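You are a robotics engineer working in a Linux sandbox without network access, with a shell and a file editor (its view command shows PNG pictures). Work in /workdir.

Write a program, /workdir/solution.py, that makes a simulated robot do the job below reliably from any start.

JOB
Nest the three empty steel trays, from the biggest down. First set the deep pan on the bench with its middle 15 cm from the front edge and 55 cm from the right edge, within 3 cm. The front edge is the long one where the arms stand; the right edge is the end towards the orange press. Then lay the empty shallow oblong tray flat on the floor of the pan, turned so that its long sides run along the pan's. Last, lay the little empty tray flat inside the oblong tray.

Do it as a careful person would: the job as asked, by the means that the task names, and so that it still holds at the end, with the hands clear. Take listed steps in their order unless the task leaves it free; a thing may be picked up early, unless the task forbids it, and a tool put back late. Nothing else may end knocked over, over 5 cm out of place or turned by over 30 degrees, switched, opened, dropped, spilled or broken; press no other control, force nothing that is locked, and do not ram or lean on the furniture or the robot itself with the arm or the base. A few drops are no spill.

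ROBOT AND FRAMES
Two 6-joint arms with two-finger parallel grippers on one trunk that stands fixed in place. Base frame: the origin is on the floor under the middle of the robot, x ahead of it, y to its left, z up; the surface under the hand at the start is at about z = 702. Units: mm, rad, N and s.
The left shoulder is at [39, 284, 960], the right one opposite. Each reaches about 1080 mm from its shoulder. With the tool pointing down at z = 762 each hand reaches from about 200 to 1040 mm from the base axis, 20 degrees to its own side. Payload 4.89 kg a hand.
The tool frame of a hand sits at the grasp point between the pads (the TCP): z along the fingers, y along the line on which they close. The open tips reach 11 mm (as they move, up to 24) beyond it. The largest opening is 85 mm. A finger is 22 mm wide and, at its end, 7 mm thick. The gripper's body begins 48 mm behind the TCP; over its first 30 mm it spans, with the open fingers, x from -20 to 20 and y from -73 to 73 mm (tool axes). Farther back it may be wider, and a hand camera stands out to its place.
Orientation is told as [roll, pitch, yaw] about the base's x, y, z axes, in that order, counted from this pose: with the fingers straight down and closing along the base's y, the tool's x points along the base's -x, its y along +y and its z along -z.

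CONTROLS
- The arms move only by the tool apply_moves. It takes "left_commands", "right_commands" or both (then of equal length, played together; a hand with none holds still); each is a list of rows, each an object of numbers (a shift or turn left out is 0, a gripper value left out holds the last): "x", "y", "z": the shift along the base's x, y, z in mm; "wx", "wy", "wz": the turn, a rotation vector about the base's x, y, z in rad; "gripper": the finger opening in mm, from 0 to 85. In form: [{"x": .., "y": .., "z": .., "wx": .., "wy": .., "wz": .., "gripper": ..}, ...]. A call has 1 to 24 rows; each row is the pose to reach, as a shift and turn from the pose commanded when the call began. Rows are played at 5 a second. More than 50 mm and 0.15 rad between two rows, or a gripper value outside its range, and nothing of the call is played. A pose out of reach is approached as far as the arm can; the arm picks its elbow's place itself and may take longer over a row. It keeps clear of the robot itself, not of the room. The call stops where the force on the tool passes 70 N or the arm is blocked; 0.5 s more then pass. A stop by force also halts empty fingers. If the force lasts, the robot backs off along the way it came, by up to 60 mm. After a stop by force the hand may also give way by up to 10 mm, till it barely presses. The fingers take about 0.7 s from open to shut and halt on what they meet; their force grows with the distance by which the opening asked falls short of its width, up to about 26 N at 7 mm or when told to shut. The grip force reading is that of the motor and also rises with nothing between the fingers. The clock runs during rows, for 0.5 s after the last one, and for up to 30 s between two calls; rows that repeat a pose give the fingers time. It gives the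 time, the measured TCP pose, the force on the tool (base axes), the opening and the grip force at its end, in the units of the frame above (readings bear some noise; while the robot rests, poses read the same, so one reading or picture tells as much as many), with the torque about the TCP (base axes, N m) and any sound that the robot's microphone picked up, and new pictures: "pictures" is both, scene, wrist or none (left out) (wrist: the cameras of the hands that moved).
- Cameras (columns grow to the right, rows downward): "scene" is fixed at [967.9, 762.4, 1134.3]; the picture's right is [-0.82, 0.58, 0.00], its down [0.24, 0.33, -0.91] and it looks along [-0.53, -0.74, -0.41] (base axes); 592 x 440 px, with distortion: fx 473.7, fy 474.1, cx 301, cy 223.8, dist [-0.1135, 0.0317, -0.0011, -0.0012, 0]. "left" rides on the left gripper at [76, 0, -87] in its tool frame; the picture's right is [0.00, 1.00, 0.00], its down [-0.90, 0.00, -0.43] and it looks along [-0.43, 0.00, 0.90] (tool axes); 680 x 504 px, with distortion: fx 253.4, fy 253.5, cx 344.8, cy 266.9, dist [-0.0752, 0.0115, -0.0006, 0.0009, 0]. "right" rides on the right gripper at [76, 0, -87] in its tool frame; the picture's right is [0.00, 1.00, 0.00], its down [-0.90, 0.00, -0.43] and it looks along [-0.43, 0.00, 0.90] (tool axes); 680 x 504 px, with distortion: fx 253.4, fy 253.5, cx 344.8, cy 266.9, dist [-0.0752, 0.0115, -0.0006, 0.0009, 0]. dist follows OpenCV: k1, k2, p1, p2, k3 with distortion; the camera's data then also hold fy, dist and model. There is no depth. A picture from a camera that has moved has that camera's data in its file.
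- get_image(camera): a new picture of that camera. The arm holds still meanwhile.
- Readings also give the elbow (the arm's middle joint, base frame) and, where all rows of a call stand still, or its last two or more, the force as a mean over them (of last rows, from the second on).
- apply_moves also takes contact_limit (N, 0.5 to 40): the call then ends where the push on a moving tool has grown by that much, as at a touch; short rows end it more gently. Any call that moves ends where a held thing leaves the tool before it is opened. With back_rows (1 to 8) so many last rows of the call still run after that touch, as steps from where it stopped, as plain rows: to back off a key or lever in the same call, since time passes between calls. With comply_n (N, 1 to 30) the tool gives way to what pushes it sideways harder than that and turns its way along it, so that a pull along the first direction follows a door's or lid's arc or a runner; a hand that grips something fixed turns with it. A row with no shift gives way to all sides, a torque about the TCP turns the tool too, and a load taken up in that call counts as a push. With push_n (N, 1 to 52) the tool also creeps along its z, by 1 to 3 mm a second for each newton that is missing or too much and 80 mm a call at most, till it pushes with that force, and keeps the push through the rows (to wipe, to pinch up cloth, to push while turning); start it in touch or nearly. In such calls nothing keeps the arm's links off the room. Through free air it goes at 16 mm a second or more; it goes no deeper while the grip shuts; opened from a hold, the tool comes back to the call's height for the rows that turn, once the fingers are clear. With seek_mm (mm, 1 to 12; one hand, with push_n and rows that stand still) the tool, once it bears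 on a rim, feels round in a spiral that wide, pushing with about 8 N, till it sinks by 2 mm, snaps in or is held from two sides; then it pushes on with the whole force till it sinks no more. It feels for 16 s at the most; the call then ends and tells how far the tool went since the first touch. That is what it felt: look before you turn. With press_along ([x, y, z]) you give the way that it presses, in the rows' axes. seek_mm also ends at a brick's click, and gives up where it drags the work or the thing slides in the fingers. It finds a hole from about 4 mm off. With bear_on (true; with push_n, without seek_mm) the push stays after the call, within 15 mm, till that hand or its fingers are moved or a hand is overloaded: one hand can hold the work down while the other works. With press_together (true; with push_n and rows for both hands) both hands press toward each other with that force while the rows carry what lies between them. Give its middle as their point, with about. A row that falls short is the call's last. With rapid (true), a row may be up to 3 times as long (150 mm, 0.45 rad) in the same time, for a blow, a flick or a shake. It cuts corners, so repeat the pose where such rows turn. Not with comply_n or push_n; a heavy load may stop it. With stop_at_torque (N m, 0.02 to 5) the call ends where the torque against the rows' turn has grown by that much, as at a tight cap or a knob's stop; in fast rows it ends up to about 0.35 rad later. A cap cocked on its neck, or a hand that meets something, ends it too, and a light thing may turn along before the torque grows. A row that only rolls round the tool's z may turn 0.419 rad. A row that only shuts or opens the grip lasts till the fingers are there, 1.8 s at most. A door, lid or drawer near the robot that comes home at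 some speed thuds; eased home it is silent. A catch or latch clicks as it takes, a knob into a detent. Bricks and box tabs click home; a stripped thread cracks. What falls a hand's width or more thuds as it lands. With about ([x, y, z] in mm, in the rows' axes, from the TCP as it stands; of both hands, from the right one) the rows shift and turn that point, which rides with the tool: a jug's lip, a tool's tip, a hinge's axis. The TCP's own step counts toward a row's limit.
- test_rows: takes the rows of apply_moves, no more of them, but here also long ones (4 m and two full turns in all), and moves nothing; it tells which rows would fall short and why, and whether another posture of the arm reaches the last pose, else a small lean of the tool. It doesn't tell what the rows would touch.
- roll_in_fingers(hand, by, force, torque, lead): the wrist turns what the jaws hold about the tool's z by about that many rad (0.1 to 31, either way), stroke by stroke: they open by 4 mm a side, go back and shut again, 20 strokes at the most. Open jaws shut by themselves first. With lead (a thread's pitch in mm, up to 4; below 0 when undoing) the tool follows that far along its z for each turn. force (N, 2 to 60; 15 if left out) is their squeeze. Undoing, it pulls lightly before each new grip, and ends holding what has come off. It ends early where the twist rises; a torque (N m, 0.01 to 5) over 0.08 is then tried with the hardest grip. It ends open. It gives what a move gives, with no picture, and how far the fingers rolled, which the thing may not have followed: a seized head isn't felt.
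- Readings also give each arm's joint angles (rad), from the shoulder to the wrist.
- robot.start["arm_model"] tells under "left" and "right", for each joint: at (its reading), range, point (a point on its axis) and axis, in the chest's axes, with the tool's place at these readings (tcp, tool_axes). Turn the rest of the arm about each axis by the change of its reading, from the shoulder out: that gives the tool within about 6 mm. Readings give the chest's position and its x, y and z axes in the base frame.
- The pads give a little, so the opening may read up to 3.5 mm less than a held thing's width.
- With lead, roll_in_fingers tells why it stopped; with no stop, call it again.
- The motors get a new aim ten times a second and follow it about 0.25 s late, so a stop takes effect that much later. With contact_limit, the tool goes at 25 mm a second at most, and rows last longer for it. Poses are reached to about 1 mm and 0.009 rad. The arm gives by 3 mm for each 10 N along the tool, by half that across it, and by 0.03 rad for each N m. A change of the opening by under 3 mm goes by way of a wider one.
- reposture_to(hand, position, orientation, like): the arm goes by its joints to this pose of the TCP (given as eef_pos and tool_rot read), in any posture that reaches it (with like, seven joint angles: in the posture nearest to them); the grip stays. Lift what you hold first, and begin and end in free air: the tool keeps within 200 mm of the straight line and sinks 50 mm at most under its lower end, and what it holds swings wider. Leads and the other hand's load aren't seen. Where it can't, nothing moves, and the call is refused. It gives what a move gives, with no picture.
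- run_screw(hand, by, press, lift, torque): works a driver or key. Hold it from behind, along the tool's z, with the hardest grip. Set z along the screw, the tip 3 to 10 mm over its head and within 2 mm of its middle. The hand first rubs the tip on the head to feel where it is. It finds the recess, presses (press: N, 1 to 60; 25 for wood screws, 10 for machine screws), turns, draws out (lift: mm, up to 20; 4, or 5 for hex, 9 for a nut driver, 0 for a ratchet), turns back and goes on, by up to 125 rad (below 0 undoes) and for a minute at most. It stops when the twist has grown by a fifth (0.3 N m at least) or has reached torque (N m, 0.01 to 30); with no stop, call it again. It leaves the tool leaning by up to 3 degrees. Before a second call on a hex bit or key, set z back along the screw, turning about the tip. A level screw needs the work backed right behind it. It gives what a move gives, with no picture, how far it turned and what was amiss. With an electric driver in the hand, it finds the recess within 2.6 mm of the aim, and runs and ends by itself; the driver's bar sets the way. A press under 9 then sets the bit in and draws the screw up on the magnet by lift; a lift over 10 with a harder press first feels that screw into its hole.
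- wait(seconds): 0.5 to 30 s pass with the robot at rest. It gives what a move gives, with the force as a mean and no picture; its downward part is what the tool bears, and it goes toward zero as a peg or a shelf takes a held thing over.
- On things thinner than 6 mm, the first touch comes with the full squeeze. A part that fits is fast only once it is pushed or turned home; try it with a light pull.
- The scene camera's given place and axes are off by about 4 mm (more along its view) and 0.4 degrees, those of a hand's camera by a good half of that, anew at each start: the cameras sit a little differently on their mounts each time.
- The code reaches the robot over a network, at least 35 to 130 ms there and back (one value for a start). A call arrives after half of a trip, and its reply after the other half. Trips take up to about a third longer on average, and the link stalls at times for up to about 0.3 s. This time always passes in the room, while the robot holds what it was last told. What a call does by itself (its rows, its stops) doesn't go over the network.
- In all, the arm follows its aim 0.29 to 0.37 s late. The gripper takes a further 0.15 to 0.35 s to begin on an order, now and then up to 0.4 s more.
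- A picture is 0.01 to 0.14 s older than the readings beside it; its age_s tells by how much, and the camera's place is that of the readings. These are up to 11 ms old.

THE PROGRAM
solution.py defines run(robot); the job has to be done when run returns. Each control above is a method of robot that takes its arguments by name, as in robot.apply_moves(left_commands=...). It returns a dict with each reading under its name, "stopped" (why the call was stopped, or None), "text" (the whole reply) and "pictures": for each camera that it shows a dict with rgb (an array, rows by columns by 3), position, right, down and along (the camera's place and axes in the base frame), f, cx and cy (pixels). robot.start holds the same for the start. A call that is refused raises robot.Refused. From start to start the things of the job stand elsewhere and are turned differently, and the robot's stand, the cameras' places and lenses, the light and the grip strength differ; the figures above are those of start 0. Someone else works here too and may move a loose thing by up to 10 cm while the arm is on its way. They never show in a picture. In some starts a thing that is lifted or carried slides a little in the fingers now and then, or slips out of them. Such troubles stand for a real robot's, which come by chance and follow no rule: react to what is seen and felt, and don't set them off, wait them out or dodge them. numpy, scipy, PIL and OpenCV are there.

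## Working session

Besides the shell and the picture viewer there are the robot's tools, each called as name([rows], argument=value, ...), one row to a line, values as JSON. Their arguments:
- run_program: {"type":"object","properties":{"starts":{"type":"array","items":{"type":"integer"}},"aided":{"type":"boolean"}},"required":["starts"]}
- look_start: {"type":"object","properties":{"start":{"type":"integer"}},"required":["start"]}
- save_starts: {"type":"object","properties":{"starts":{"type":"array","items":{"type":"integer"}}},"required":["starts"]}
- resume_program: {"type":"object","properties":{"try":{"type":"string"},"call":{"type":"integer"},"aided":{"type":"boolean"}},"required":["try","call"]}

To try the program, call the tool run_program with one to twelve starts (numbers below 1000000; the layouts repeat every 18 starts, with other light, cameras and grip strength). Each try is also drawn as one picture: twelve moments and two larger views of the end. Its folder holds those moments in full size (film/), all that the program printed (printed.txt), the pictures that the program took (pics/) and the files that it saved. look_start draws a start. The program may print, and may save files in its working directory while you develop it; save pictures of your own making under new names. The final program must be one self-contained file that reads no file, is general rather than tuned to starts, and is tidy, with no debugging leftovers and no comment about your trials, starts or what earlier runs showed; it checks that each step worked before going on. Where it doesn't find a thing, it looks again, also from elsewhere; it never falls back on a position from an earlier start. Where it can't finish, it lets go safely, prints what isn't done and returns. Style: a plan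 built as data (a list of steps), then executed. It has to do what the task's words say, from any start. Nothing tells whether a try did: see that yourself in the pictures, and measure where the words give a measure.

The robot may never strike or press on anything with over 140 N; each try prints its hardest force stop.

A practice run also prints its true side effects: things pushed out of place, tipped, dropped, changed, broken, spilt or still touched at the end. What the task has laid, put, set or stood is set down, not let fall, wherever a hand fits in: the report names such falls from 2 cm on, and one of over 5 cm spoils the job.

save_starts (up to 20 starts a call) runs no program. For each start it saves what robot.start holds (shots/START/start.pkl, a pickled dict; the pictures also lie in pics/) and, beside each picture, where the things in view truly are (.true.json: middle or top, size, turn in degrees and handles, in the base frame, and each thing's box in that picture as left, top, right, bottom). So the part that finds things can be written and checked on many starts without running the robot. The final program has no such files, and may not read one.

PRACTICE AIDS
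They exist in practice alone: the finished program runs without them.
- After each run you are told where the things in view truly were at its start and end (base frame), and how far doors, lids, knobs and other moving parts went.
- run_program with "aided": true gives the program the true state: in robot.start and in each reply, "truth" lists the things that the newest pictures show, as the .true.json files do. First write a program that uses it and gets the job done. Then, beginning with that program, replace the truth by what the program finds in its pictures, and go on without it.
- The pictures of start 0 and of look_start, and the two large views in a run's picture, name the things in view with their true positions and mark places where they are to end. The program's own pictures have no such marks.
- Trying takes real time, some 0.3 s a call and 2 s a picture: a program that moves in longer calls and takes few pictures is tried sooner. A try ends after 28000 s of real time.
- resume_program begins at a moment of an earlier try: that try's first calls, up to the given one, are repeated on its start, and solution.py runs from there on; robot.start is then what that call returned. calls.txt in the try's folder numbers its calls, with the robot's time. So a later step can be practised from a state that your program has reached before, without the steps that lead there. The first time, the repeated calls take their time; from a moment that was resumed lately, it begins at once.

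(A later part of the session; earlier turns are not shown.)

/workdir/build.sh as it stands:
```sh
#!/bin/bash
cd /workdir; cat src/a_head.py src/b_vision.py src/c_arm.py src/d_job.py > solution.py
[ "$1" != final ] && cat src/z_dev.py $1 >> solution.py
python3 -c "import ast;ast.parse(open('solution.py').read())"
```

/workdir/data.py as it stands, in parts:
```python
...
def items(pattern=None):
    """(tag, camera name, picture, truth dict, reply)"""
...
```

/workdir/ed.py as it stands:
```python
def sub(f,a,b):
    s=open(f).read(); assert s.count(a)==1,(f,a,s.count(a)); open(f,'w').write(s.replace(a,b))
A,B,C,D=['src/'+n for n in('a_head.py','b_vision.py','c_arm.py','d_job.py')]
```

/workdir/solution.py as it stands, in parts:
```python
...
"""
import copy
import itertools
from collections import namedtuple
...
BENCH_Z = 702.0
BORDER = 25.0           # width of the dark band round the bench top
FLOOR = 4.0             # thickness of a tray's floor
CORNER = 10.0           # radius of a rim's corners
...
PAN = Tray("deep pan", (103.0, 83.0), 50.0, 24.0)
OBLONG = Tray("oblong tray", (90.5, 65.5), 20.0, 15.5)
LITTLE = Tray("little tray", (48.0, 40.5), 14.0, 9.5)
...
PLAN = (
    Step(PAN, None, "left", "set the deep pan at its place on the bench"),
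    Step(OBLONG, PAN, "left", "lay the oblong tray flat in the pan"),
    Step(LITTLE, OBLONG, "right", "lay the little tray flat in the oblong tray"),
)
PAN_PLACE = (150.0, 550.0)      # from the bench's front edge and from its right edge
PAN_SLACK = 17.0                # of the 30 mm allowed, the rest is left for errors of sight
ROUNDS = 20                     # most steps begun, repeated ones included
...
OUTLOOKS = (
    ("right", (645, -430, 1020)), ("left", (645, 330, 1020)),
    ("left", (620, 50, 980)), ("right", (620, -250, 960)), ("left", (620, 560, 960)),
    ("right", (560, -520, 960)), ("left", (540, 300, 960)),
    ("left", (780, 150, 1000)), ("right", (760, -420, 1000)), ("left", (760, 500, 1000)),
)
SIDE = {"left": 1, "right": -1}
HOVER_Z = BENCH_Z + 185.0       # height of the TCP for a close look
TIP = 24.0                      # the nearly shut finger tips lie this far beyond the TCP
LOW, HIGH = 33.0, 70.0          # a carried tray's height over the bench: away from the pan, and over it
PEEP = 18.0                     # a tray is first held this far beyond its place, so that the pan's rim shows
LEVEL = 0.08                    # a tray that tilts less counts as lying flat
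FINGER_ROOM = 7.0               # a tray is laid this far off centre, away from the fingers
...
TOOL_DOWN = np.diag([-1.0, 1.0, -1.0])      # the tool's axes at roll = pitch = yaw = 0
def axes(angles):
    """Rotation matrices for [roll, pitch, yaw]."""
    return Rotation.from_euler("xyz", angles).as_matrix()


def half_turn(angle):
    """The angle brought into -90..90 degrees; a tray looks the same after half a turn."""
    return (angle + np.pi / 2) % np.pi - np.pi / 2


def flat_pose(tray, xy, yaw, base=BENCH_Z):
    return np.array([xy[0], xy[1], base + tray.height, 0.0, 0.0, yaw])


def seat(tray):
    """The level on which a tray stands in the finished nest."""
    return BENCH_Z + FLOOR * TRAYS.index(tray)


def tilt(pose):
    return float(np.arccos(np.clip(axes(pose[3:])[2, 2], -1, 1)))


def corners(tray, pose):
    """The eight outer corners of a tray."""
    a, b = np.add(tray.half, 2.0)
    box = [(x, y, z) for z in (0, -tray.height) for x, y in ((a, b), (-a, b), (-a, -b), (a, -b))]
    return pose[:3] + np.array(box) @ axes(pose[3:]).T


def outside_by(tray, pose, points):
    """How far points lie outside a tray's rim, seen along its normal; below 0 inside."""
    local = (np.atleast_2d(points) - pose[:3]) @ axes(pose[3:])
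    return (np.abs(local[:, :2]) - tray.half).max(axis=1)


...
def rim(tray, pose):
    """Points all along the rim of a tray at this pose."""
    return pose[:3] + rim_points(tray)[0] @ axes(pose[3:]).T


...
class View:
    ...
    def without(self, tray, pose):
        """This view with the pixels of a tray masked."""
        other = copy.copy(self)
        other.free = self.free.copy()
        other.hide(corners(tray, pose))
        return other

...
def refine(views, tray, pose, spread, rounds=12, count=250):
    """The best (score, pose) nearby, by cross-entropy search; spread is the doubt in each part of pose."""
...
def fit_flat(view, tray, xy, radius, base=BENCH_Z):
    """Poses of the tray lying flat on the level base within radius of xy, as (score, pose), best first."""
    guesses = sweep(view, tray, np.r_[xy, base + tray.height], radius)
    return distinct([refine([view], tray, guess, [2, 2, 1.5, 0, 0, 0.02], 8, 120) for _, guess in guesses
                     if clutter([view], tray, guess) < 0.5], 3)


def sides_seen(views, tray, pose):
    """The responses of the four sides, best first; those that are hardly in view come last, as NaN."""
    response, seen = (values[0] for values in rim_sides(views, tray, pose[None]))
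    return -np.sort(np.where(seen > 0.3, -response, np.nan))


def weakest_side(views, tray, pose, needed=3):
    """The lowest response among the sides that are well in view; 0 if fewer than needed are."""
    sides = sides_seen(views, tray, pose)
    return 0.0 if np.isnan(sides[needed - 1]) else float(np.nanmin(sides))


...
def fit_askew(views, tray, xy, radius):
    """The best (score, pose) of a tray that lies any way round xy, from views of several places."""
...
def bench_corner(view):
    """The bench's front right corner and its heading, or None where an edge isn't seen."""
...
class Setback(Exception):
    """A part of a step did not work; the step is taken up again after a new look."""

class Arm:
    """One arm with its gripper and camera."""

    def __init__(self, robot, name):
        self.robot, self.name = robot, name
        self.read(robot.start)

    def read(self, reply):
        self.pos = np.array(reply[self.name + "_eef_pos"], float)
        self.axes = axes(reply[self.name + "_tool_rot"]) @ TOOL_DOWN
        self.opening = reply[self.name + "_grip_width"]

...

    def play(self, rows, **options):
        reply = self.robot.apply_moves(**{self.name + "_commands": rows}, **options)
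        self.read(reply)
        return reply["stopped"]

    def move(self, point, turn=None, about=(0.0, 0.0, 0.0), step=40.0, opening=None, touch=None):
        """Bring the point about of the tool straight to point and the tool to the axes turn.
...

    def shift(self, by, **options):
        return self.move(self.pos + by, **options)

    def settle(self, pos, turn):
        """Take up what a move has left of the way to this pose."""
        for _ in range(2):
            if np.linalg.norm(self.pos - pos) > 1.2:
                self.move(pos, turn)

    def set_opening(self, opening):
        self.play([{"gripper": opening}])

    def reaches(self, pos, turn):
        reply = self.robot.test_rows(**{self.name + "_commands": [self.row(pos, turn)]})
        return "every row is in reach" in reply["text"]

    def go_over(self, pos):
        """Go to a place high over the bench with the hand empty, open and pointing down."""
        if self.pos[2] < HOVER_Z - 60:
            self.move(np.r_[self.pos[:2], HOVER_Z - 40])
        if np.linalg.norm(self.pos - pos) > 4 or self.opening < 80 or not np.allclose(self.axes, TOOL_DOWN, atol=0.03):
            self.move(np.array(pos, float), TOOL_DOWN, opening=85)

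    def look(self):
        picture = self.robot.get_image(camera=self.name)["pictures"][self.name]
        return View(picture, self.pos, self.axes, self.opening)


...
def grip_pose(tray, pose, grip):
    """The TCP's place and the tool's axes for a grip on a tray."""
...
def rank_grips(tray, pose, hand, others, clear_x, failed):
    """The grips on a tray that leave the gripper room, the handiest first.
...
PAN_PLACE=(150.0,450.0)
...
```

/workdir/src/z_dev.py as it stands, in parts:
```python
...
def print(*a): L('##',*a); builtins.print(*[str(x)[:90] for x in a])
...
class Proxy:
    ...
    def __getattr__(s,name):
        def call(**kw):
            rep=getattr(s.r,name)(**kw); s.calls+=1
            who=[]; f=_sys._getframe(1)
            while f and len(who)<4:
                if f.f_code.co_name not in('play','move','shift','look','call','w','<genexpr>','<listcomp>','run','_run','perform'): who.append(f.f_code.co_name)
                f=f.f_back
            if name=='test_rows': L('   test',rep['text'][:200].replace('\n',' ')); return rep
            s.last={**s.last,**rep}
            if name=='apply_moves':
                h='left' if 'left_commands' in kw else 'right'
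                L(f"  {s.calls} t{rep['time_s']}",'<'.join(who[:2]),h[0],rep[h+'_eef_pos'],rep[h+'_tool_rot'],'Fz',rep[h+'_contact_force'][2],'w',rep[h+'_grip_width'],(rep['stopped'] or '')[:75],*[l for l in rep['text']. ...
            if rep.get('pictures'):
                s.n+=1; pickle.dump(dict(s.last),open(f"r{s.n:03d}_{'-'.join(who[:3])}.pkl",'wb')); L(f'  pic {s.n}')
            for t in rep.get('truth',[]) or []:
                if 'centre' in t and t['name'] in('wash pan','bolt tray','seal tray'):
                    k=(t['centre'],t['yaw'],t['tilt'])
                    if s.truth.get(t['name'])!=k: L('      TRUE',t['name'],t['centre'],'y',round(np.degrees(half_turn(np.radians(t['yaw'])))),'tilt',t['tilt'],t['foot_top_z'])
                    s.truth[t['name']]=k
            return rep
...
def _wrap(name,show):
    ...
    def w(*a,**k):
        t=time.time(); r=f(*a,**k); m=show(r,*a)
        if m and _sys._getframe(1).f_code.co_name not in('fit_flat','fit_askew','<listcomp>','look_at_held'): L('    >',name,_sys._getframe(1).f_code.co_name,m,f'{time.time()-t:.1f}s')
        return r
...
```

```bash
cd /workdir && cat > src/d_job.py <<'E'
# ---------------------------------------------------------------- the job

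class Job:
    """What is known of the bench and the trays, and the ways to find, lift and lay a tray."""

    def __init__(self, robot):
        self.arms = {name: Arm(robot, name) for name in SIDE}
        self.corner = self.heading = None       # the bench's front right corner, and its turn
        self.poses = {}         # where each tray was last seen
        self.at_rest = set()    # the trays seen lying flat and not gripped since
        self.nested = []        # the trays seen lying as they should in the pan
        self.failed = []        # places where a grip has not worked
        self.carried = None     # (arm, tray) while the fingers are shut on a tray
        self.in_hand = None     # that tray's middle and axes in the tool frame
        self.first_depth = 0.0  # how far beyond the TCP that middle lay before the lift
        self.regrips_left = 2

    # ---- the bench

    def find_bench(self):
        """Look for the bench's corner from one place after another, till two looks agree."""
        sights = []
        for name, place in OUTLOOKS:
            found = name == "right" and bench_corner(self.look_from(name, place))
            if found:
                for corner, heading in sights:
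                    if np.linalg.norm(corner - found[0]) < 15 and abs(heading - found[1]) < 0.03:
                        self.corner, self.heading = (corner + found[0]) / 2, (heading + found[1]) / 2
                        return
                sights.append(found)
        raise Setback("the bench's front and right edges were not found")

    def on_bench(self, from_front, from_right):
        return (self.corner + axes([0, 0, self.heading]) @ [from_front, from_right, 0])[:2]

    def from_edges(self, xy):
        return (xy - self.corner[:2]) @ axes([0, 0, self.heading])[:2, :2]

    def free_spot(self, tray, hand, near):
        """A place near this one, on the bench's front strip, away from the trays and the pan's place."""
        taken = [(other, pose[:2]) for other, pose in self.poses.items()
                 if other is not tray and other not in self.nested]
        if tray is not PAN:
            taken.append((PAN, self.on_bench(*PAN_PLACE)))
        spots = [self.on_bench(PAN_PLACE[0], from_right) for from_right in range(160, 1250, 20)]
        spots = [spot for spot in spots if SIDE[hand] * spot[1] > -CROSSOVER and all(
            np.linalg.norm(spot - xy) > np.hypot(*tray.half) + np.hypot(*other.half) + 10 for other, xy in taken)]
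        return min(spots, key=lambda spot: np.linalg.norm(spot - near - [0, 30 * SIDE[hand]]), default=near)

    # ---- finding the trays

    def rest(self, name):
        self.arms[name].go_over(next(place for hand, place in OUTLOOKS if hand == name))

    def look_from(self, name, place):
        self.rest("left" if name == "right" else "right")
        self.arms[name].go_over(place)
        return self.arms[name].look()

    def look_at(self, hand, xy, aside=(35, 0)):
        x, y = xy + aside
        return self.look_from(hand, (min(x, self.corner[0] + WORK_DEPTH), y, HOVER_Z))

    def hand_for(self, tray, xy):
        hand = next(step.hand for step in PLAN if step.tray is tray)
        if SIDE[hand] * xy[1] > -CROSSOVER:
            return hand
        return "left" if hand == "right" else "right"

    def glimpses(self, view, tray):
        """The poses in which a tray seems to lie on the bench in a view from high up, best first."""
        fits = fit_flat(view, tray, view.pos[:2] + [100, 0], view.pos[2] - BENCH_Z)
        edges = [self.from_edges(pose[:2]) for _, pose in fits]
        return [pose for (score, pose), (from_front, from_right) in zip(fits, edges)
                if score > 0.55 and 0 < from_front < WORK_DEPTH and from_right > 0]

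    def survey(self):
        """Find the bench's edges, and note roughly where the trays lie."""
        self.find_bench()
        for name, place in OUTLOOKS[:2]:
            view = self.look_from(name, place)
            for tray in (step.tray for step in PLAN if step.hand == name):
                for pose in self.glimpses(view, tray)[:1]:
                    self.poses[tray] = pose

    def places_to_try(self, tray):
        """Where a tray was last seen, then where it seems to be from one outlook after another."""
        if tray in self.poses:
            yield self.poses[tray][:2]
        for name, place in OUTLOOKS:
            for pose in self.glimpses(self.look_from(name, place), tray)[:2]:
                yield pose[:2]

    def find(self, tray):
        """Find a tray and note its pose; gives the hand that hovers over it, and that hand's view."""
        tried = []
        for xy in self.places_to_try(tray):
            if all(np.linalg.norm(xy - before) > 40 for before in tried):
                tried.append(xy)
                found = self.locate(tray, xy)
                if found:
                    return found
        raise Setback(f"the {tray.name} was not found")

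    def locate(self, tray, xy):
        """Look closely for a tray round xy, lying flat on the bench or else any way."""
        for _ in range(3):
            hand = self.hand_for(tray, xy)
            view = self.look_at(hand, xy)
            pose, sure = self.best_flat(view, tray, xy, 130)
            if pose is None or np.linalg.norm(pose[:2] - xy) < 25:
                break
            xy = pose[:2]
        if not (sure and self.clear_of_pan(tray, pose)):
            views = [view] + [self.look_at(hand, xy, aside) for aside in ((70, 75), (10, -75))]
            score, pose = fit_askew(views, tray, xy, 210)
            if score < 0.8 or weakest_side(views, tray, pose) < 0.3:
                return None
            if tilt(pose) < LEVEL and abs(pose[2] - tray.height - BENCH_Z) < 6:
                _, pose = refine(views, tray, flat_pose(tray, pose, pose[5]), [2, 2, 1.5, 0, 0, 0.02])
                pose = flat_pose(tray, pose, pose[5])
        self.note(tray, pose)
        return hand, view

    def best_flat(self, view, tray, xy, radius, base=BENCH_Z):
        """The likeliest pose of a tray lying flat round xy, or None, and whether it is sure.

        All its sides must show, unless it lies as it was seen before: a smaller tray may then cover one.
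        """
        score, pose = next(iter(fit_flat(view, tray, xy, radius, base)), (0.0, None))
        if tray in self.at_rest:
            same_score, same = refine([view], tray, self.poses[tray], [2, 2, 1, 0, 0, 0.01])
            if same_score > max(score - 0.05, 0.7) and sides_seen([view], tray, same)[2] > 0.5:
                return flat_pose(tray, same, same[5], base), True
        if score < 0.55:
            return None, False
        return flat_pose(tray, pose, pose[5], base), score > 0.75 and weakest_side([view], tray, pose) > 0.5

    def clear_of_pan(self, tray, pose):
        return tray is PAN or outside_by(PAN, self.poses[PAN], rim(tray, pose)).min() > 0

    def note(self, tray, pose):
        self.poses[tray] = pose
        if tilt(pose) < LEVEL:
            self.at_rest.add(tray)
        else:
            self.at_rest.discard(tray)

    # ---- checking the steps

    def first_open_step(self):
        """Look at the pan and what lies in it; gives the first step of the plan that does not hold."""
        _, view = self.find(PAN)
        self.nested = [step.tray for step in itertools.takewhile(lambda step: self.lies_in(view, step), PLAN[1:])]
        pan = self.poses[PAN]
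        if tilt(pan) > LEVEL or np.linalg.norm(pan[:2] - self.on_bench(*PAN_PLACE)) > PAN_SLACK:
            return PLAN[0]
        return next((step for step in PLAN[1:] if step.tray not in self.nested), None)

    def lies_in(self, view, step):
        """Whether the step's tray is seen lying flat within the walls of the one that takes it."""
        outer = self.poses[step.into]
        pose, sure = self.best_flat(view, step.tray, outer[:2], 55, seat(step.tray))
        gap = 6.0 if step.tray is LITTLE else 1.0       # close to a low wall, a tray might lean on it
        if not sure or outside_by(step.into, outer, rim(step.tray, pose)).max() > -gap:
            return False
        self.note(step.tray, pose)
        return True

    # ---- gripping

    def pick_up(self, tray, hand):
        """Pinch a wall of the tray, which has just been seen, and lift it."""
        arm, pose = self.arms[hand], self.poses[tray]
        others = {other: place for other, place in self.poses.items() if other is not tray}
        grips = rank_grips(tray, pose, hand, others, self.corner[0] + CLEAR_DEPTH, self.failed)
        grip = next((grip for grip in grips[:10] if arm.reaches(*grip_pose(tray, pose, grip))), None)
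        if grip is None:
            raise Setback(f"there is no room to grip the {tray.name}")

        pos, turn = grip_pose(tray, pose, grip)
        back = -turn[:, 2] * (tray.bite + 18)
        arm.move(pos - turn[:, 2] * (HOVER_Z - 30 - pos[2]), turn, opening=grip.opening)
        arm.move(pos + back, turn)
        pose = self.confirm(arm.look(), tray)
        pos, turn = grip_pose(tray, pose, grip)
        arm.settle(pos + back, turn)
        try:
            self.pinch(arm, tray, pose, grip)
        except Setback:
            self.failed.append(pos)
            self.carried = None
            arm.set_opening(grip.opening)
            arm.move(pos + back)
            raise
        self.lift()

    def confirm(self, view, tray):
        """The tray's pose as seen from just over it, if it is still where it was."""
        pose = self.poses[tray]
        if np.allclose(pose, flat_pose(tray, pose, pose[5])):
            score, near = refine([view], tray, pose, [4, 4, 1.5, 0, 0, 0.03])
            near = flat_pose(tray, near, near[5])
            for rival_score, rival in fit_flat(view, tray, pose[:2], 125)[:1]:
                if rival_score > score + 0.05 and np.linalg.norm(rival[:2] - near[:2]) > 12:
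                    self.poses[tray] = flat_pose(tray, rival, rival[5])
                    raise Setback(f"the {tray.name} has been moved")
        else:
            score, near = refine([view], tray, pose, [3, 3, 2, 0.02, 0.02, 0.02])
        if score < 0.5:
            raise Setback(f"the {tray.name} is not where it was")
        return near

    def pinch(self, arm, tray, pose, grip):
        """Lower the fingers astride the wall, shut them, and check that they hold the tray."""
        pos, turn = grip_pose(tray, pose, grip)
        self.at_rest.discard(tray)
        touched = not arm.move(pos, turn, step=8, touch=5)
        short = (pos - arm.pos) @ turn[:, 2]
        if touched and short > 0.45 * tray.bite:
            raise Setback(f"the fingers met something on their way to the {tray.name}")
        if short > 1.2:
            arm.move(pos, turn, step=3, touch=3)
        arm.set_opening(0)
        if not arm.holds:
            raise Setback(f"the fingers did not get the wall of the {tray.name}")
        self.carried = arm, tray
        self.in_hand = turn.T @ (pose[:3] - pos), turn.T @ axes(pose[3:])
        if tray is not PAN:
            self.look_at_held()
        self.first_depth = self.in_hand[0][2]

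    # ---- carrying

    def held_pose(self):
        arm, _ = self.carried
        middle, frame = self.in_hand
        return np.r_[arm.pos + arm.axes @ middle, Rotation.from_matrix(arm.axes @ frame).as_euler("xyz")]

    def held_height(self):
        """How high the carried tray's lowest corner is over the bench."""
        return corners(self.carried[1], self.held_pose())[:, 2].min() - BENCH_Z

    def check_hold(self):
        arm, tray = self.carried
        pose = self.held_pose()
        self.poses[tray] = flat_pose(tray, pose, pose[5])
        if not arm.holds:
            self.let_go()
            raise Setback(f"the {tray.name} slipped out of the fingers")

    def let_go(self):
        arm, _ = self.carried
        self.carried = None
        arm.set_opening(9)

    def look_at_held(self):
        """See how the tray sits in the fingers now, sagging or not; gives the rest of the view."""
        arm, tray = self.carried
        view, before = arm.look(), self.held_pose()
        pinch = arm.pos + arm.axes[:, 2] * (TIP - 5)
        hinge = np.cross(before[:3] - pinch, [0, 0, -1])
        fits = []
        for sag in (0.0, 0.1, 0.22):
            droop = Rotation.from_rotvec(hinge / np.linalg.norm(hinge) * sag)
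            guess = np.r_[pinch + droop.apply(before[:3] - pinch),
                          (droop * Rotation.from_euler("xyz", before[3:])).as_euler("xyz")]
            fits.append(refine([view], tray, guess, [3, 3, 3, 0.04, 0.05, 0.015], 14))
        score, pose = max(fits, key=lambda fit: fit[0] - 0.008 * np.linalg.norm(fit[1][:3] - before[:3]))
        if score < 0.5:
            raise Setback(f"the {tray.name} is not seen in the fingers as it should be")
        self.in_hand = arm.axes.T @ (pose[:3] - arm.pos), arm.axes.T @ axes(pose[3:])
        return view.without(tray, pose)

    def carry(self, xy=None, height=None, yaw=None, step=30.0):
        """Bring the carried tray's middle to xy and its lowest corner to height, with the tool upright at yaw."""
        arm, _ = self.carried
        middle = self.held_pose()[:3]
        rise = 0.0 if height is None else height - self.held_height()
        try:
            arm.move(np.r_[middle[:2] if xy is None else xy, middle[2] + rise],
                     None if yaw is None else axes([0, 0, yaw]) @ TOOL_DOWN, self.in_hand[0], step)
        finally:
            self.check_hold()

    def square_to(self, heading):
        """The tool's yaw that sets the carried tray's sides along this heading."""
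        arm, _ = self.carried
        return half_turn(heading) - half_turn(2 * (self.held_pose()[5] - arm.yaw)) / 2

    def by_the_pan(self):
        """Whether the carried tray might meet the pan if it were turned or drawn forward."""
        _, tray = self.carried
        beside = np.abs(rim(PAN, self.poses[PAN])[:, 1] - self.held_pose()[1]).min()
        return tray is not PAN and beside < np.hypot(*tray.half) + 12

    def lift(self):
        """Lift the gripped tray clear, level it and take it over the bench's clear front strip."""
        arm, _ = self.carried
        if self.by_the_pan() or tilt(self.held_pose()) > 2 * LEVEL:
            self.carry(height=HIGH, step=12)
            self.carry(yaw=arm.yaw)
        else:
            self.carry(height=LOW, step=12)
            from_front, from_right = self.from_edges(self.held_pose()[:2])
            if from_front > PAN_PLACE[0] + 15:
                self.carry(self.on_bench(PAN_PLACE[0], from_right))

    # ---- laying

    def set_down(self, base):
        """Lower the carried tray till the level base bears it, let go and draw the fingers out."""
        arm, tray = self.carried
        seated = base + tray.height + TIP - tray.bite
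        line, turn = arm.pos[:2], arm.axes
        clear = arm.pos[2] - (self.held_height() + BENCH_Z - base) + 22
        for z, step in ((max(clear, seated + 15), 5), (seated - 1, 3), (seated - 1, 2)):
            if arm.pos[2] > z + 2:
                arm.move(np.r_[line, z], turn, step=step, touch=5)
                self.check_hold()
        if arm.pos[2] > seated + tray.bite + 2:
            raise Setback(f"the {tray.name} met something on its way down")
        self.let_go()
        arm.move(np.r_[arm.pos[:2], BENCH_Z + PAN.height + TIP + 15], step=12)

    def line_up(self, xy, yaw, height=None):
        """Bring the carried tray over xy with the tool at yaw, and correct what is left."""
        arm, _ = self.carried
        for _ in range(4):
            self.carry(xy, height, yaw)
            if max(np.linalg.norm(self.held_pose()[:2] - xy), 90 * abs(yaw - arm.yaw)) < 2.5:
                break

    def set_on_bench(self, xy):
        self.line_up(xy, self.square_to(self.heading))
        self.set_down(BENCH_Z)

    def lay_inside(self, step):
        """Take the carried tray over the pan, line it up with the tray that takes it and lay it in."""
        pan, outer = self.poses[PAN], self.poses[step.into]
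        if not self.by_the_pan():
            away = np.sign(self.held_pose()[1] - pan[1]) * (np.hypot(*step.tray.half) + PAN.half[1] + 20)
            self.carry(pan[:2] + [0, away], yaw=self.square_to(pan[5]))
            self.look_at_held()
            if self.in_hand[0][2] - self.first_depth > 0.6 * step.tray.bite and self.regrips_left:
                self.regrips_left -= 1
                raise Setback(f"the {step.tray.name} has slid in the fingers")
            self.carry(height=HIGH, step=15)
        self.carry(outer[:2] + [PEEP, 0], HIGH, self.square_to(outer[5]))
        outer = outer + self.see_pan(self.look_at_held()) - pan
        yaw = self.square_to(outer[5])
        from_fingers = np.sign(self.in_hand[0][1]) * axes([0, 0, yaw])[:2, 1]
        self.line_up(outer[:2] + FINGER_ROOM * from_fingers, yaw, HIGH)
        self.set_down(seat(step.tray))

    def see_pan(self, view):
        """Check from a carrying hand that the pan still stands at its place; gives its pose as seen now."""
        before = self.poses[PAN]
        _, pose = refine([view], PAN, before, [4, 4, 1.5, 0, 0, 0.02])
        if weakest_side([view], PAN, pose, 2) < 0.4 or np.linalg.norm(pose[:2] - before[:2]) > 12:
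            raise Setback("the deep pan is not where it was")
        return pose

    def put_aside(self):
        """Set the carried tray down on a free part of the bench."""
        arm, tray = self.carried
        here, pan_y = self.held_pose()[:2], self.poses[PAN][1]
        spot = self.free_spot(tray, arm.name, here)
        past_pan = self.by_the_pan() or (spot[1] - pan_y) * (here[1] - pan_y) < -1
        self.carry(height=HIGH if past_pan else LOW, step=12)
        self.set_on_bench(spot)

    def put_straight_down(self):
        """Lower the carried tray on to whatever is under it, and let go."""
        arm, _ = self.carried
        arm.move(np.r_[arm.pos[:2], BENCH_Z + TIP], step=4, touch=6)
        self.let_go()

    # ---- the steps

    def perform(self, step):
        if step.into is None:
            self.clear_way()
        hand, _ = self.find(step.tray)
        self.pick_up(step.tray, hand)
        if step.into is None:
            self.set_on_bench(self.on_bench(*PAN_PLACE))
        else:
            self.lay_inside(step)

    def hinders(self, tray):
        """Whether a smaller tray, as last seen, leans on the pan or lies where the pan is to stand."""
        places = self.poses[PAN], flat_pose(PAN, self.on_bench(*PAN_PLACE), self.heading)
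        return tray in self.poses and tray not in self.nested and any(
            outside_by(PAN, place, rim(tray, self.poses[tray])).min() < 12 for place in places)

    def clear_way(self):
        """Set aside the smaller trays that hinder the pan."""
        for tray in filter(self.hinders, (LITTLE, OBLONG)):
            hand, _ = self.find(tray)
            if self.hinders(tray):
                self.pick_up(tray, hand)
                self.put_aside()

    def free_hands(self):
        """After a setback: set down what is still held, by the first way that works."""
        for way in (self.put_aside, self.put_straight_down, self.let_go):
            if self.carried:
                with setbacks_told():
                    way()


def run(robot):
    job = Job(robot)
    step = PLAN[0]
    for rounds_left in range(ROUNDS, -1, -1):
        with setbacks_told():
            if job.corner is None:
                job.survey()
            step = job.first_open_step()
            if step is None or not rounds_left:
                break
            print("Step:", step.words)
            job.perform(step)
        job.free_hands()
    for name in SIDE:
        with setbacks_told():
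            job.rest(name)
    if step is None:
        print("Done: the three trays are nested at the pan's place.")
    else:
        print("Not done:", "; ".join(later.words for later in PLAN[PLAN.index(step):]))
E
python3 - <<'E'
from ed import *
sub(A,'import copy\n','import contextlib\nimport copy\n')
sub(C,'''class Arm:
''','''@contextlib.contextmanager
def setbacks_told():
    """Print a setback and go on after the block."""
    try:
        yield
    except Setback as setback:
        print("Setback:", setback)


class Arm:
''')
sub(C,'''    def play(self, rows, **options):
        reply = self.robot.apply_moves(**{self.name + "_commands": rows}, **options)
''','''    def call(self, control, **arguments):
        try:
            return control(**arguments)
        except self.robot.Refused as refusal:
            raise Setback(f"a call was refused: {refusal}") from refusal

    def play(self, rows, **options):
        reply = self.call(self.robot.apply_moves, **{self.name + "_commands": rows}, **options)
''')
sub(C,'self.robot.test_rows(**{','self.call(self.robot.test_rows, **{')
sub(C,'self.robot.get_image(camera=self.name)','self.call(self.robot.get_image, camera=self.name)')
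sub(C,'''    def shift(self, by, **options):
        return self.move(self.pos + by, **options)

''','')
sub(A,'''    ("left", (620, 50, 980)), ("right", (620, -250, 960)), ("left", (620, 560, 960)),
    ("right", (560, -520, 960)), ("left", (540, 300, 960)),
''','''    ("right", (600, -520, 960)), ("left", (620, 50, 980)), ("right", (620, -250, 960)),
    ("left", (620, 560, 960)), ("left", (540, 300, 960)), ("right", (540, -420, 980)),
''')
sub(A,'''HOVER_Z =''','''CROSSOVER = 205.0               # a hand works at most this far on the other's side
HOVER_Z =''')
sub(A,'''FLOOR = 4.0''','''CLEAR_DEPTH = 255.0     # loose parts may lie farther than this from the bench's front edge
WORK_DEPTH = 350.0      # and tall things farther than this
FLOOR = 4.0''')
s=open('src/z_dev.py').read().replace("'look_at_held')","'look_at_held')").replace("'<listcomp>','run'","'<listcomp>','__exit__','_w','run'")
open('src/z_dev.py','w').write(s)
E
./build.sh; python3 -m pyflakes solution.py 2>/dev/null | head
```

```text
(no output)
```

run_program(starts=[8,9,12,13,14,16], aided=true)

```text
start 8: the program ran to its end; ended at 154 s after 103 calls; force stops 0; side effects: none; picture: runs/011_start8/film.png
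truly, at the start (base frame, mm): wash pan middle [550.0, 142.0, 727.0], turned 180.0 degrees; bare front strip top [570.0, 50.0, 702.0], turned 180.0 degrees; bolt tray middle [564.0, 464.0, 712.0], turned -107.0 degrees; wash pan top [550.0, 142.0, 705.0], turned 180.0 degrees; seal tray middle [541.0, -523.0, 709.0], turned -77.0 degrees; bolt tray top [564.0, 464.0, 705.0], turned -107.0 degrees; wire hook middle [760.0, -425.0, 704.0], turned -155.0 degrees; cam bearing cap middle [765.0, 225.0, 713.0], turned 180.0 degrees; cam bearing cap middle [767.0, 267.0, 713.0], turned 179.0 degrees; grey rag middle [1007.0, -394.0, 834.0]; cam bearing cap middle [763.0, 309.0, 713.0], turned 179.0 degrees; mobile phone middle [778.0, -595.0, 706.0], turned -172.0 degrees; cam bearing cap middle [768.0, 351.0, 713.0], turned -179.0 degrees; cylinder head middle [1004.0, -185.0, 806.0], turned -174.0 degrees; cam bearing cap middle [766.0, 393.0, 713.0], turned -178.0 degrees; third valve guide middle [987.0, -118.0, 839.0], slid to 0.0 (shut 0.0, open 1.0)
truly, at the end (base frame, mm): wash pan middle [588.0, -126.0, 727.0], turned -180.0 degrees; bare front strip top [570.0, 50.0, 702.0], turned 180.0 degrees; bolt tray middle [589.0, -133.0, 716.0], turned 180.0 degrees; wash pan top [588.0, -126.0, 705.0], turned -180.0 degrees; seal tray middle [591.0, -128.0, 717.0], turned 0.0 degrees; bolt tray top [589.0, -133.0, 709.0], turned 180.0 degrees; cam bearing cap middle [763.0, 309.0, 713.0], turned 179.0 degrees; cam bearing cap middle [768.0, 351.0, 713.0], turned -179.0 degrees; cam bearing cap middle [767.0, 267.0, 713.0], turned 179.0 degrees; cam bearing cap middle [766.0, 393.0, 713.0], turned -178.0 degrees; wire hook middle [760.0, -425.0, 704.0], turned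 -155.0 degrees; cam bearing cap middle [765.0, 225.0, 713.0], turned 180.0 degrees; mobile phone middle [778.0, -595.0, 706.0], turned -172.0 degrees; spring retainer middle [869.0, 337.0, 710.0], turned 180.0 degrees; spring retainer middle [870.0, 291.0, 710.0], turned 180.0 degrees; spring retainer middle [869.0, 389.0, 710.0], turned 180.0 degrees
truly, parts that move: third valve guide slides from 0 (shut) to 1 (open) mm: 0 at the start, 0 to 0 on the way, 0 at the end; seventh valve guide slides from 0 (shut) to 1 (open) mm: 0 at the start, 0 to 0 on the way, 0 at the end; sixth valve guide slides from 0 (shut) to 1 (open) mm: 0 at the start, 0 to 0 on the way, 0 at the end
Step: set the deep pan at its place on the bench
Step: lay the oblong tray flat in the pan
Setback: the oblong tray slipped out of the fingers
Step: lay the oblong tray flat in the pan
Setback: the oblong tray has been moved
Step: lay the oblong tray flat in the pan
Step: lay the little tray flat in the oblong tray
Done: the three trays are nested at the pan's place.

start 9: the program ran to its end; ended at 153 s after 97 calls; force stops 0; side effects: none; picture: runs/011_start9/film.png
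truly, at the start (base frame, mm): wash pan middle [618.0, 129.0, 727.0], turned 180.0 degrees; bare front strip top [620.0, 50.0, 702.0], turned 180.0 degrees; bolt tray middle [553.0, 374.0, 712.0], turned -80.0 degrees; wash pan top [618.0, 129.0, 705.0], turned 180.0 degrees; seal tray middle [632.0, -509.0, 709.0], turned 121.0 degrees; bolt tray top [553.0, 374.0, 705.0], turned -80.0 degrees; cam bearing cap middle [815.0, 225.0, 713.0], turned 180.0 degrees; cam bearing cap middle [817.0, 267.0, 713.0], turned 179.0 degrees; cam bearing cap middle [813.0, 309.0, 713.0], turned 179.0 degrees; cam bearing cap middle [818.0, 351.0, 713.0], turned -179.0 degrees; wire hook middle [810.0, -425.0, 704.0], turned -155.0 degrees; cam bearing cap middle [816.0, 393.0, 713.0], turned -178.0 degrees; spring retainer middle [920.0, 291.0, 710.0], turned 180.0 degrees; spring retainer middle [919.0, 337.0, 710.0], turned 180.0 degrees; spring retainer middle [960.0, 290.0, 710.0], turned 180.0 degrees; cream rag middle [1002.0, -21.0, 838.0]
truly, at the end (base frame, mm): wash pan middle [641.0, -121.0, 727.0], turned 180.0 degrees; bare front strip top [620.0, 50.0, 702.0], turned 180.0 degrees; bolt tray middle [640.0, -127.0, 716.0], turned 0.0 degrees; wash pan top [641.0, -121.0, 705.0], turned 180.0 degrees; seal tray middle [642.0, -122.0, 717.0], turned 180.0 degrees; bolt tray top [640.0, -127.0, 709.0], turned 0.0 degrees; cam bearing cap middle [813.0, 309.0, 713.0], turned 179.0 degrees; cam bearing cap middle [818.0, 351.0, 713.0], turned -179.0 degrees; cam bearing cap middle [816.0, 393.0, 713.0], turned -178.0 degrees; cam bearing cap middle [817.0, 267.0, 713.0], turned 179.0 degrees; wire hook middle [810.0, -425.0, 704.0], turned -155.0 degrees; cam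 bearing cap middle [815.0, 225.0, 713.0], turned 180.0 degrees; mobile phone middle [828.0, -595.0, 706.0], turned -172.0 degrees; spring retainer middle [919.0, 337.0, 710.0], turned 180.0 degrees; spring retainer middle [920.0, 291.0, 710.0], turned 180.0 degrees; spring retainer middle [919.0, 389.0, 710.0], turned 180.0 degrees
truly, parts that move: third valve guide slides from 0 (shut) to 1 (open) mm: 0 at the start, 0 to 0 on the way, 0 at the end; sixth valve guide slides from 0 (shut) to 1 (open) mm: 0 at the start, 0 to 0 on the way, 0 at the end
Step: set the deep pan at its place on the bench
Step: lay the oblong tray flat in the pan
Step: lay the little tray flat in the oblong tray
Setback: the little tray slipped out of the fingers
Step: lay the little tray flat in the oblong tray
Done: the three trays are nested at the pan's place.

start 12: the program ran to its end; ended at 119 s after 77 calls; force stops 0; side effects: none; picture: runs/011_start12/film.png
truly, at the start (base frame, mm): wash pan middle [570.0, 143.0, 727.0], turned 180.0 degrees; bare front strip top [570.0, 50.0, 702.0], turned 180.0 degrees; bolt tray middle [584.0, 427.0, 712.0], turned 25.0 degrees; wash pan top [570.0, 143.0, 705.0], turned 180.0 degrees; seal tray middle [533.0, -507.0, 709.0], turned 72.0 degrees; bolt tray top [584.0, 427.0, 705.0], turned 25.0 degrees; cam bearing cap middle [763.0, 309.0, 713.0], turned 179.0 degrees; cam bearing cap middle [767.0, 267.0, 713.0], turned 179.0 degrees; cam bearing cap middle [765.0, 225.0, 713.0], turned 180.0 degrees; cam bearing cap middle [768.0, 351.0, 713.0], turned -179.0 degrees; cam bearing cap middle [766.0, 393.0, 713.0], turned -178.0 degrees; spring retainer middle [870.0, 291.0, 710.0], turned 180.0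 degrees; spring retainer middle [869.0, 337.0, 710.0], turned 180.0 degrees; wire hook middle [760.0, -425.0, 704.0], turned -155.0 degrees; spring retainer middle [869.0, 389.0, 710.0], turned 180.0 degrees; spring retainer middle [910.0, 290.0, 710.0], turned 180.0 degrees
truly, at the end (base frame, mm): wash pan middle [584.0, -122.0, 727.0], turned -180.0 degrees; bare front strip top [570.0, 50.0, 702.0], turned 180.0 degrees; bolt tray middle [586.0, -130.0, 716.0], turned 0.0 degrees; wash pan top [584.0, -122.0, 705.0], turned -180.0 degrees; seal tray middle [585.0, -125.0, 717.0], turned 0.0 degrees; bolt tray top [586.0, -130.0, 709.0], turned 0.0 degrees; cam bearing cap middle [763.0, 309.0, 713.0], turned 179.0 degrees; cam bearing cap middle [768.0, 351.0, 713.0], turned -179.0 degrees; cam bearing cap middle [766.0, 393.0, 713.0], turned -178.0 degrees; cam bearing cap middle [767.0, 267.0, 713.0], turned 179.0 degrees; wire hook middle [760.0, -425.0, 704.0], turned -155.0 degrees; cam bearing cap middle [765.0, 225.0, 713.0], turned 180.0 degrees; mobile phone middle [778.0, -595.0, 706.0], turned -172.0 degrees; spring retainer middle [869.0, 337.0, 710.0], turned 180.0 degrees; spring retainer middle [870.0, 291.0, 710.0], turned 180.0 degrees; spring retainer middle [869.0, 389.0, 710.0], turned 180.0 degrees
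truly, parts that move: second valve guide slides from 0 (shut) to 1 (open) mm: 0 at the start, 0 to 0 on the way, 0 at the end; third valve guide slides from 0 (shut) to 1 (open) mm: 0 at the start, 0 to 0 on the way, 0 at the end; seventh valve guide slides from 0 (shut) to 1 (open) mm: 0 at the start, 0 to 0 on the way, 0 at the end; fourth valve guide slides from 0 (shut) to 1 (open) mm: 0 at the start, 0 to 0 on the way, 0 at the end; fifth valve guide slides from 0 (shut) to 1 (open) mm: 0 at the start, 0 to 0 on the way, 0 at the end; sixth valve guide slides from 0 (shut) to 1 (open) mm: 0 at the start, 0 to 0 on the way, 0 at the end
Step: set the deep pan at its place on the bench
Step: lay the oblong tray flat in the pan
Step: lay the little tray flat in the oblong tray
Done: the three trays are nested at the pan's place.

start 13: the program ran to its end; ended at 126 s after 78 calls; force stops 0; side effects: none; picture: runs/011_start13/film.png
truly, at the start (base frame, mm): wash pan middle [631.0, 112.0, 727.0], turned 180.0 degrees; bare front strip top [570.0, 50.0, 702.0], turned 180.0 degrees; bolt tray middle [546.0, 506.0, 712.0], turned 5.0 degrees; wash pan top [631.0, 112.0, 705.0], turned 180.0 degrees; seal tray middle [535.0, -392.0, 709.0], turned -133.0 degrees; bolt tray top [546.0, 506.0, 705.0], turned 5.0 degrees; cam bearing cap middle [763.0, 309.0, 713.0], turned 179.0 degrees; cam bearing cap middle [767.0, 267.0, 713.0], turned 179.0 degrees; cam bearing cap middle [765.0, 225.0, 713.0], turned 180.0 degrees; cam bearing cap middle [768.0, 351.0, 713.0], turned -179.0 degrees; wire hook middle [760.0, -425.0, 704.0], turned -155.0 degrees; cam bearing cap middle [766.0, 393.0, 713.0], turned -178.0 degrees; spring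 retainer middle [870.0, 291.0, 710.0], turned 180.0 degrees; spring retainer middle [869.0, 337.0, 710.0], turned 180.0 degrees; fourth valve guide middle [993.0, -167.0, 839.0], slid to 0.0 (shut 0.0, open 1.0); grey rag middle [1007.0, -394.0, 834.0]
truly, at the end (base frame, mm): wash pan middle [596.0, -117.0, 727.0], turned 180.0 degrees; bare front strip top [570.0, 50.0, 702.0], turned 180.0 degrees; bolt tray middle [593.0, -125.0, 716.0], turned 0.0 degrees; wash pan top [596.0, -117.0, 705.0], turned 180.0 degrees; seal tray middle [593.0, -118.0, 717.0], turned 180.0 degrees; bolt tray top [593.0, -125.0, 709.0], turned 0.0 degrees; cam bearing cap middle [763.0, 309.0, 713.0], turned 179.0 degrees; cam bearing cap middle [768.0, 351.0, 713.0], turned -179.0 degrees; cam bearing cap middle [766.0, 393.0, 713.0], turned -178.0 degrees; cam bearing cap middle [767.0, 267.0, 713.0], turned 179.0 degrees; wire hook middle [760.0, -425.0, 704.0], turned -155.0 degrees; cam bearing cap middle [765.0, 225.0, 713.0], turned 180.0 degrees; mobile phone middle [778.0, -595.0, 706.0], turned -172.0 degrees; spring retainer middle [869.0, 337.0, 710.0], turned 180.0 degrees; spring retainer middle [870.0, 291.0, 710.0], turned 180.0 degrees; spring retainer middle [869.0, 389.0, 710.0], turned 180.0 degrees
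truly, parts that move: fourth valve guide slides from 0 (shut) to 1 (open) mm: 0 at the start, 0 to 0 on the way, 0 at the end; seventh valve guide slides from 0 (shut) to 1 (open) mm: 0 at the start, 0 to 0 on the way, 0 at the end; sixth valve guide slides from 0 (shut) to 1 (open) mm: 0 at the start, 0 to 0 on the way, 0 at the end
Step: set the deep pan at its place on the bench
Step: lay the oblong tray flat in the pan
Step: lay the little tray flat in the oblong tray
Done: the three trays are nested at the pan's place.

start 14: the program ran to its end; ended at 118 s after 78 calls; force stops 0; side effects: none; picture: runs/011_start14/film.png
truly, at the start (base frame, mm): wash pan middle [624.0, 166.0, 727.0], turned -180.0 degrees; bare front strip top [620.0, 50.0, 702.0], turned -180.0 degrees; bolt tray middle [587.0, 434.0, 712.0], turned -59.0 degrees; wash pan top [624.0, 166.0, 705.0], turned -180.0 degrees; seal tray middle [658.0, -466.0, 709.0], turned -133.0 degrees; bolt tray top [587.0, 434.0, 705.0], turned -59.0 degrees; wire hook middle [810.0, -425.0, 704.0], turned -155.0 degrees; cam bearing cap middle [813.0, 309.0, 713.0], turned 179.0 degrees; cam bearing cap middle [817.0, 267.0, 713.0], turned 179.0 degrees; cam bearing cap middle [818.0, 351.0, 713.0], turned -179.0 degrees; cam bearing cap middle [815.0, 225.0, 713.0], turned 180.0 degrees; cam bearing cap middle [815.0, 393.0, 713.0], turned -178.0 degrees; mobile phone middle [828.0, -595.0, 706.0], turned -172.0 degrees; seventh valve guide middle [1058.0, -311.0, 839.0], slid to 0.0 (shut 0.0, open 1.0); grey rag middle [1057.0, -393.0, 834.0]; sixth valve guide middle [1053.0, -264.0, 839.0], slid to 0.0 (shut 0.0, open 1.0)
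truly, at the end (base frame, mm): wash pan middle [641.0, -117.0, 727.0], turned -180.0 degrees; bare front strip top [620.0, 50.0, 702.0], turned -180.0 degrees; bolt tray middle [641.0, -124.0, 716.0], turned 0.0 degrees; wash pan top [641.0, -117.0, 705.0], turned -180.0 degrees; seal tray middle [643.0, -115.0, 717.0], turned 179.0 degrees; bolt tray top [641.0, -124.0, 709.0], turned 0.0 degrees; cam bearing cap middle [813.0, 309.0, 713.0], turned 179.0 degrees; cam bearing cap middle [818.0, 351.0, 713.0], turned -179.0 degrees; cam bearing cap middle [815.0, 393.0, 713.0], turned -178.0 degrees; cam bearing cap middle [817.0, 267.0, 713.0], turned 179.0 degrees; wire hook middle [810.0, -425.0, 704.0], turned -155.0 degrees; cam bearing cap middle [815.0, 225.0, 713.0], turned 180.0 degrees; mobile phone middle [828.0, -595.0, 706.0], turned -172.0 degrees; spring retainer middle [918.0, 338.0, 710.0], turned -180.0 degrees; spring retainer middle [920.0, 292.0, 710.0], turned -180.0 degrees; spring retainer middle [918.0, 390.0, 710.0], turned -180.0 degrees
truly, parts that move: seventh valve guide slides from 0 (shut) to 1 (open) mm: 0 at the start, 0 to 0 on the way, 0 at the end; sixth valve guide slides from 0 (shut) to 1 (open) mm: 0 at the start, 0 to 0 on the way, 0 at the end; first valve guide slides from 0 (shut) to 1 (open) mm: 0 at the start, 0 to 0 on the way, 0 at the end; second valve guide slides from 0 (shut) to 1 (open) mm: 0 at the start, 0 to 0 on the way, 0 at the end; third valve guide slides from 0 (shut) to 1 (open) mm: 0 at the start, 0 to 0 on the way, 0 at the end; fourth valve guide slides from 0 (shut) to 1 (open) mm: 0 at the start, 0 to 0 on the way, 0 at the end; fifth valve guide slides from 0 (shut) to 1 (open) mm: 0 at the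 start, 0 to 0 on the way, 0 at the end
Step: set the deep pan at its place on the bench
Step: lay the oblong tray flat in the pan
Step: lay the little tray flat in the oblong tray
Done: the three trays are nested at the pan's place.

start 16: the program ran to its end; ended at 195 s after 138 calls; force stops 0; side effects: none; picture: runs/011_start16/film.png
truly, at the start (base frame, mm): wash pan middle [637.0, 203.0, 727.0], turned 180.0 degrees; bare front strip top [620.0, 0.0, 702.0], turned 180.0 degrees; bolt tray middle [549.0, 515.0, 712.0], turned -89.0 degrees; wash pan top [637.0, 203.0, 705.0], turned 180.0 degrees; seal tray middle [651.0, -447.0, 709.0], turned 56.0 degrees; bolt tray top [549.0, 515.0, 705.0], turned -89.0 degrees; cream rag middle [1002.0, -71.0, 838.0]; cam bearing cap middle [813.0, 259.0, 713.0], turned 179.0 degrees; cam bearing cap middle [817.0, 217.0, 713.0], turned 179.0 degrees; cam bearing cap middle [815.0, 175.0, 713.0], turned 180.0 degrees; second valve guide middle [1032.0, -119.0, 839.0], slid to 0.0 (shut 0.0, open 1.0); cam bearing cap middle [818.0, 301.0, 713.0], turned -179.0 degrees; wire hook middle [810.0, -475.0, 704.0], turned -155.0 degrees; cam bearing cap middle [816.0, 343.0, 713.0], turned -178.0 degrees; cylinder head middle [1054.0, -235.0, 806.0], turned -174.0 degrees; seventh valve guide middle [1058.0, -362.0, 839.0], slid to 0.0 (shut 0.0, open 1.0)
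truly, at the end (base frame, mm): wash pan middle [637.0, -175.0, 727.0], turned 180.0 degrees; bare front strip top [620.0, 0.0, 702.0], turned 180.0 degrees; bolt tray middle [638.0, -183.0, 716.0], turned 1.0 degrees; wash pan top [637.0, -175.0, 705.0], turned 180.0 degrees; seal tray middle [638.0, -179.0, 717.0], turned 1.0 degrees; bolt tray top [638.0, -183.0, 709.0], turned 1.0 degrees; cam bearing cap middle [816.0, 343.0, 713.0], turned -178.0 degrees; cam bearing cap middle [818.0, 301.0, 713.0], turned -179.0 degrees; cam bearing cap middle [813.0, 259.0, 713.0], turned 179.0 degrees; wire hook middle [810.0, -475.0, 704.0], turned -155.0 degrees; cam bearing cap middle [817.0, 217.0, 713.0], turned 179.0 degrees; cam bearing cap middle [815.0, 175.0, 713.0], turned 180.0 degrees; spring retainer middle [919.0, 339.0, 710.0], turned 180.0 degrees; spring retainer middle [919.0, 287.0, 710.0], turned 180.0 degrees; wire brush middle [780.0, 625.0, 722.0], turned -90.0 degrees; spring retainer middle [919.0, 389.0, 710.0], turned 180.0 degrees
truly, parts that move: second valve guide slides from 0 (shut) to 1 (open) mm: 0 at the start, 0 to 0 on the way, 0 at the end; seventh valve guide slides from 0 (shut) to 1 (open) mm: 0 at the start, 0 to 0 on the way, 0 at the end; fourth valve guide slides from 0 (shut) to 1 (open) mm: 0 at the start, 0 to 0 on the way, 0 at the end; fifth valve guide slides from 0 (shut) to 1 (open) mm: 0 at the start, 0 to 0 on the way, 0 at the end; sixth valve guide slides from 0 (shut) to 1 (open) mm: 0 at the start, 0 to 0 on the way, 0 at the end
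Step: set the deep pan at its place on the bench
Setback: the deep pan slipped out of the fingers
Step: set the deep pan at its place on the bench
Setback: the deep pan slipped out of the fingers
Step: set the deep pan at its place on the bench
Setback: the deep pan slipped out of the fingers
Step: set the deep pan at its place on the bench
Setback: the deep pan slipped out of the fingers
Step: set the deep pan at its place on the bench
Step: lay the oblong tray flat in the pan
Step: lay the little tray flat in the oblong tray
Done: the three trays are nested at the pan's place.
```

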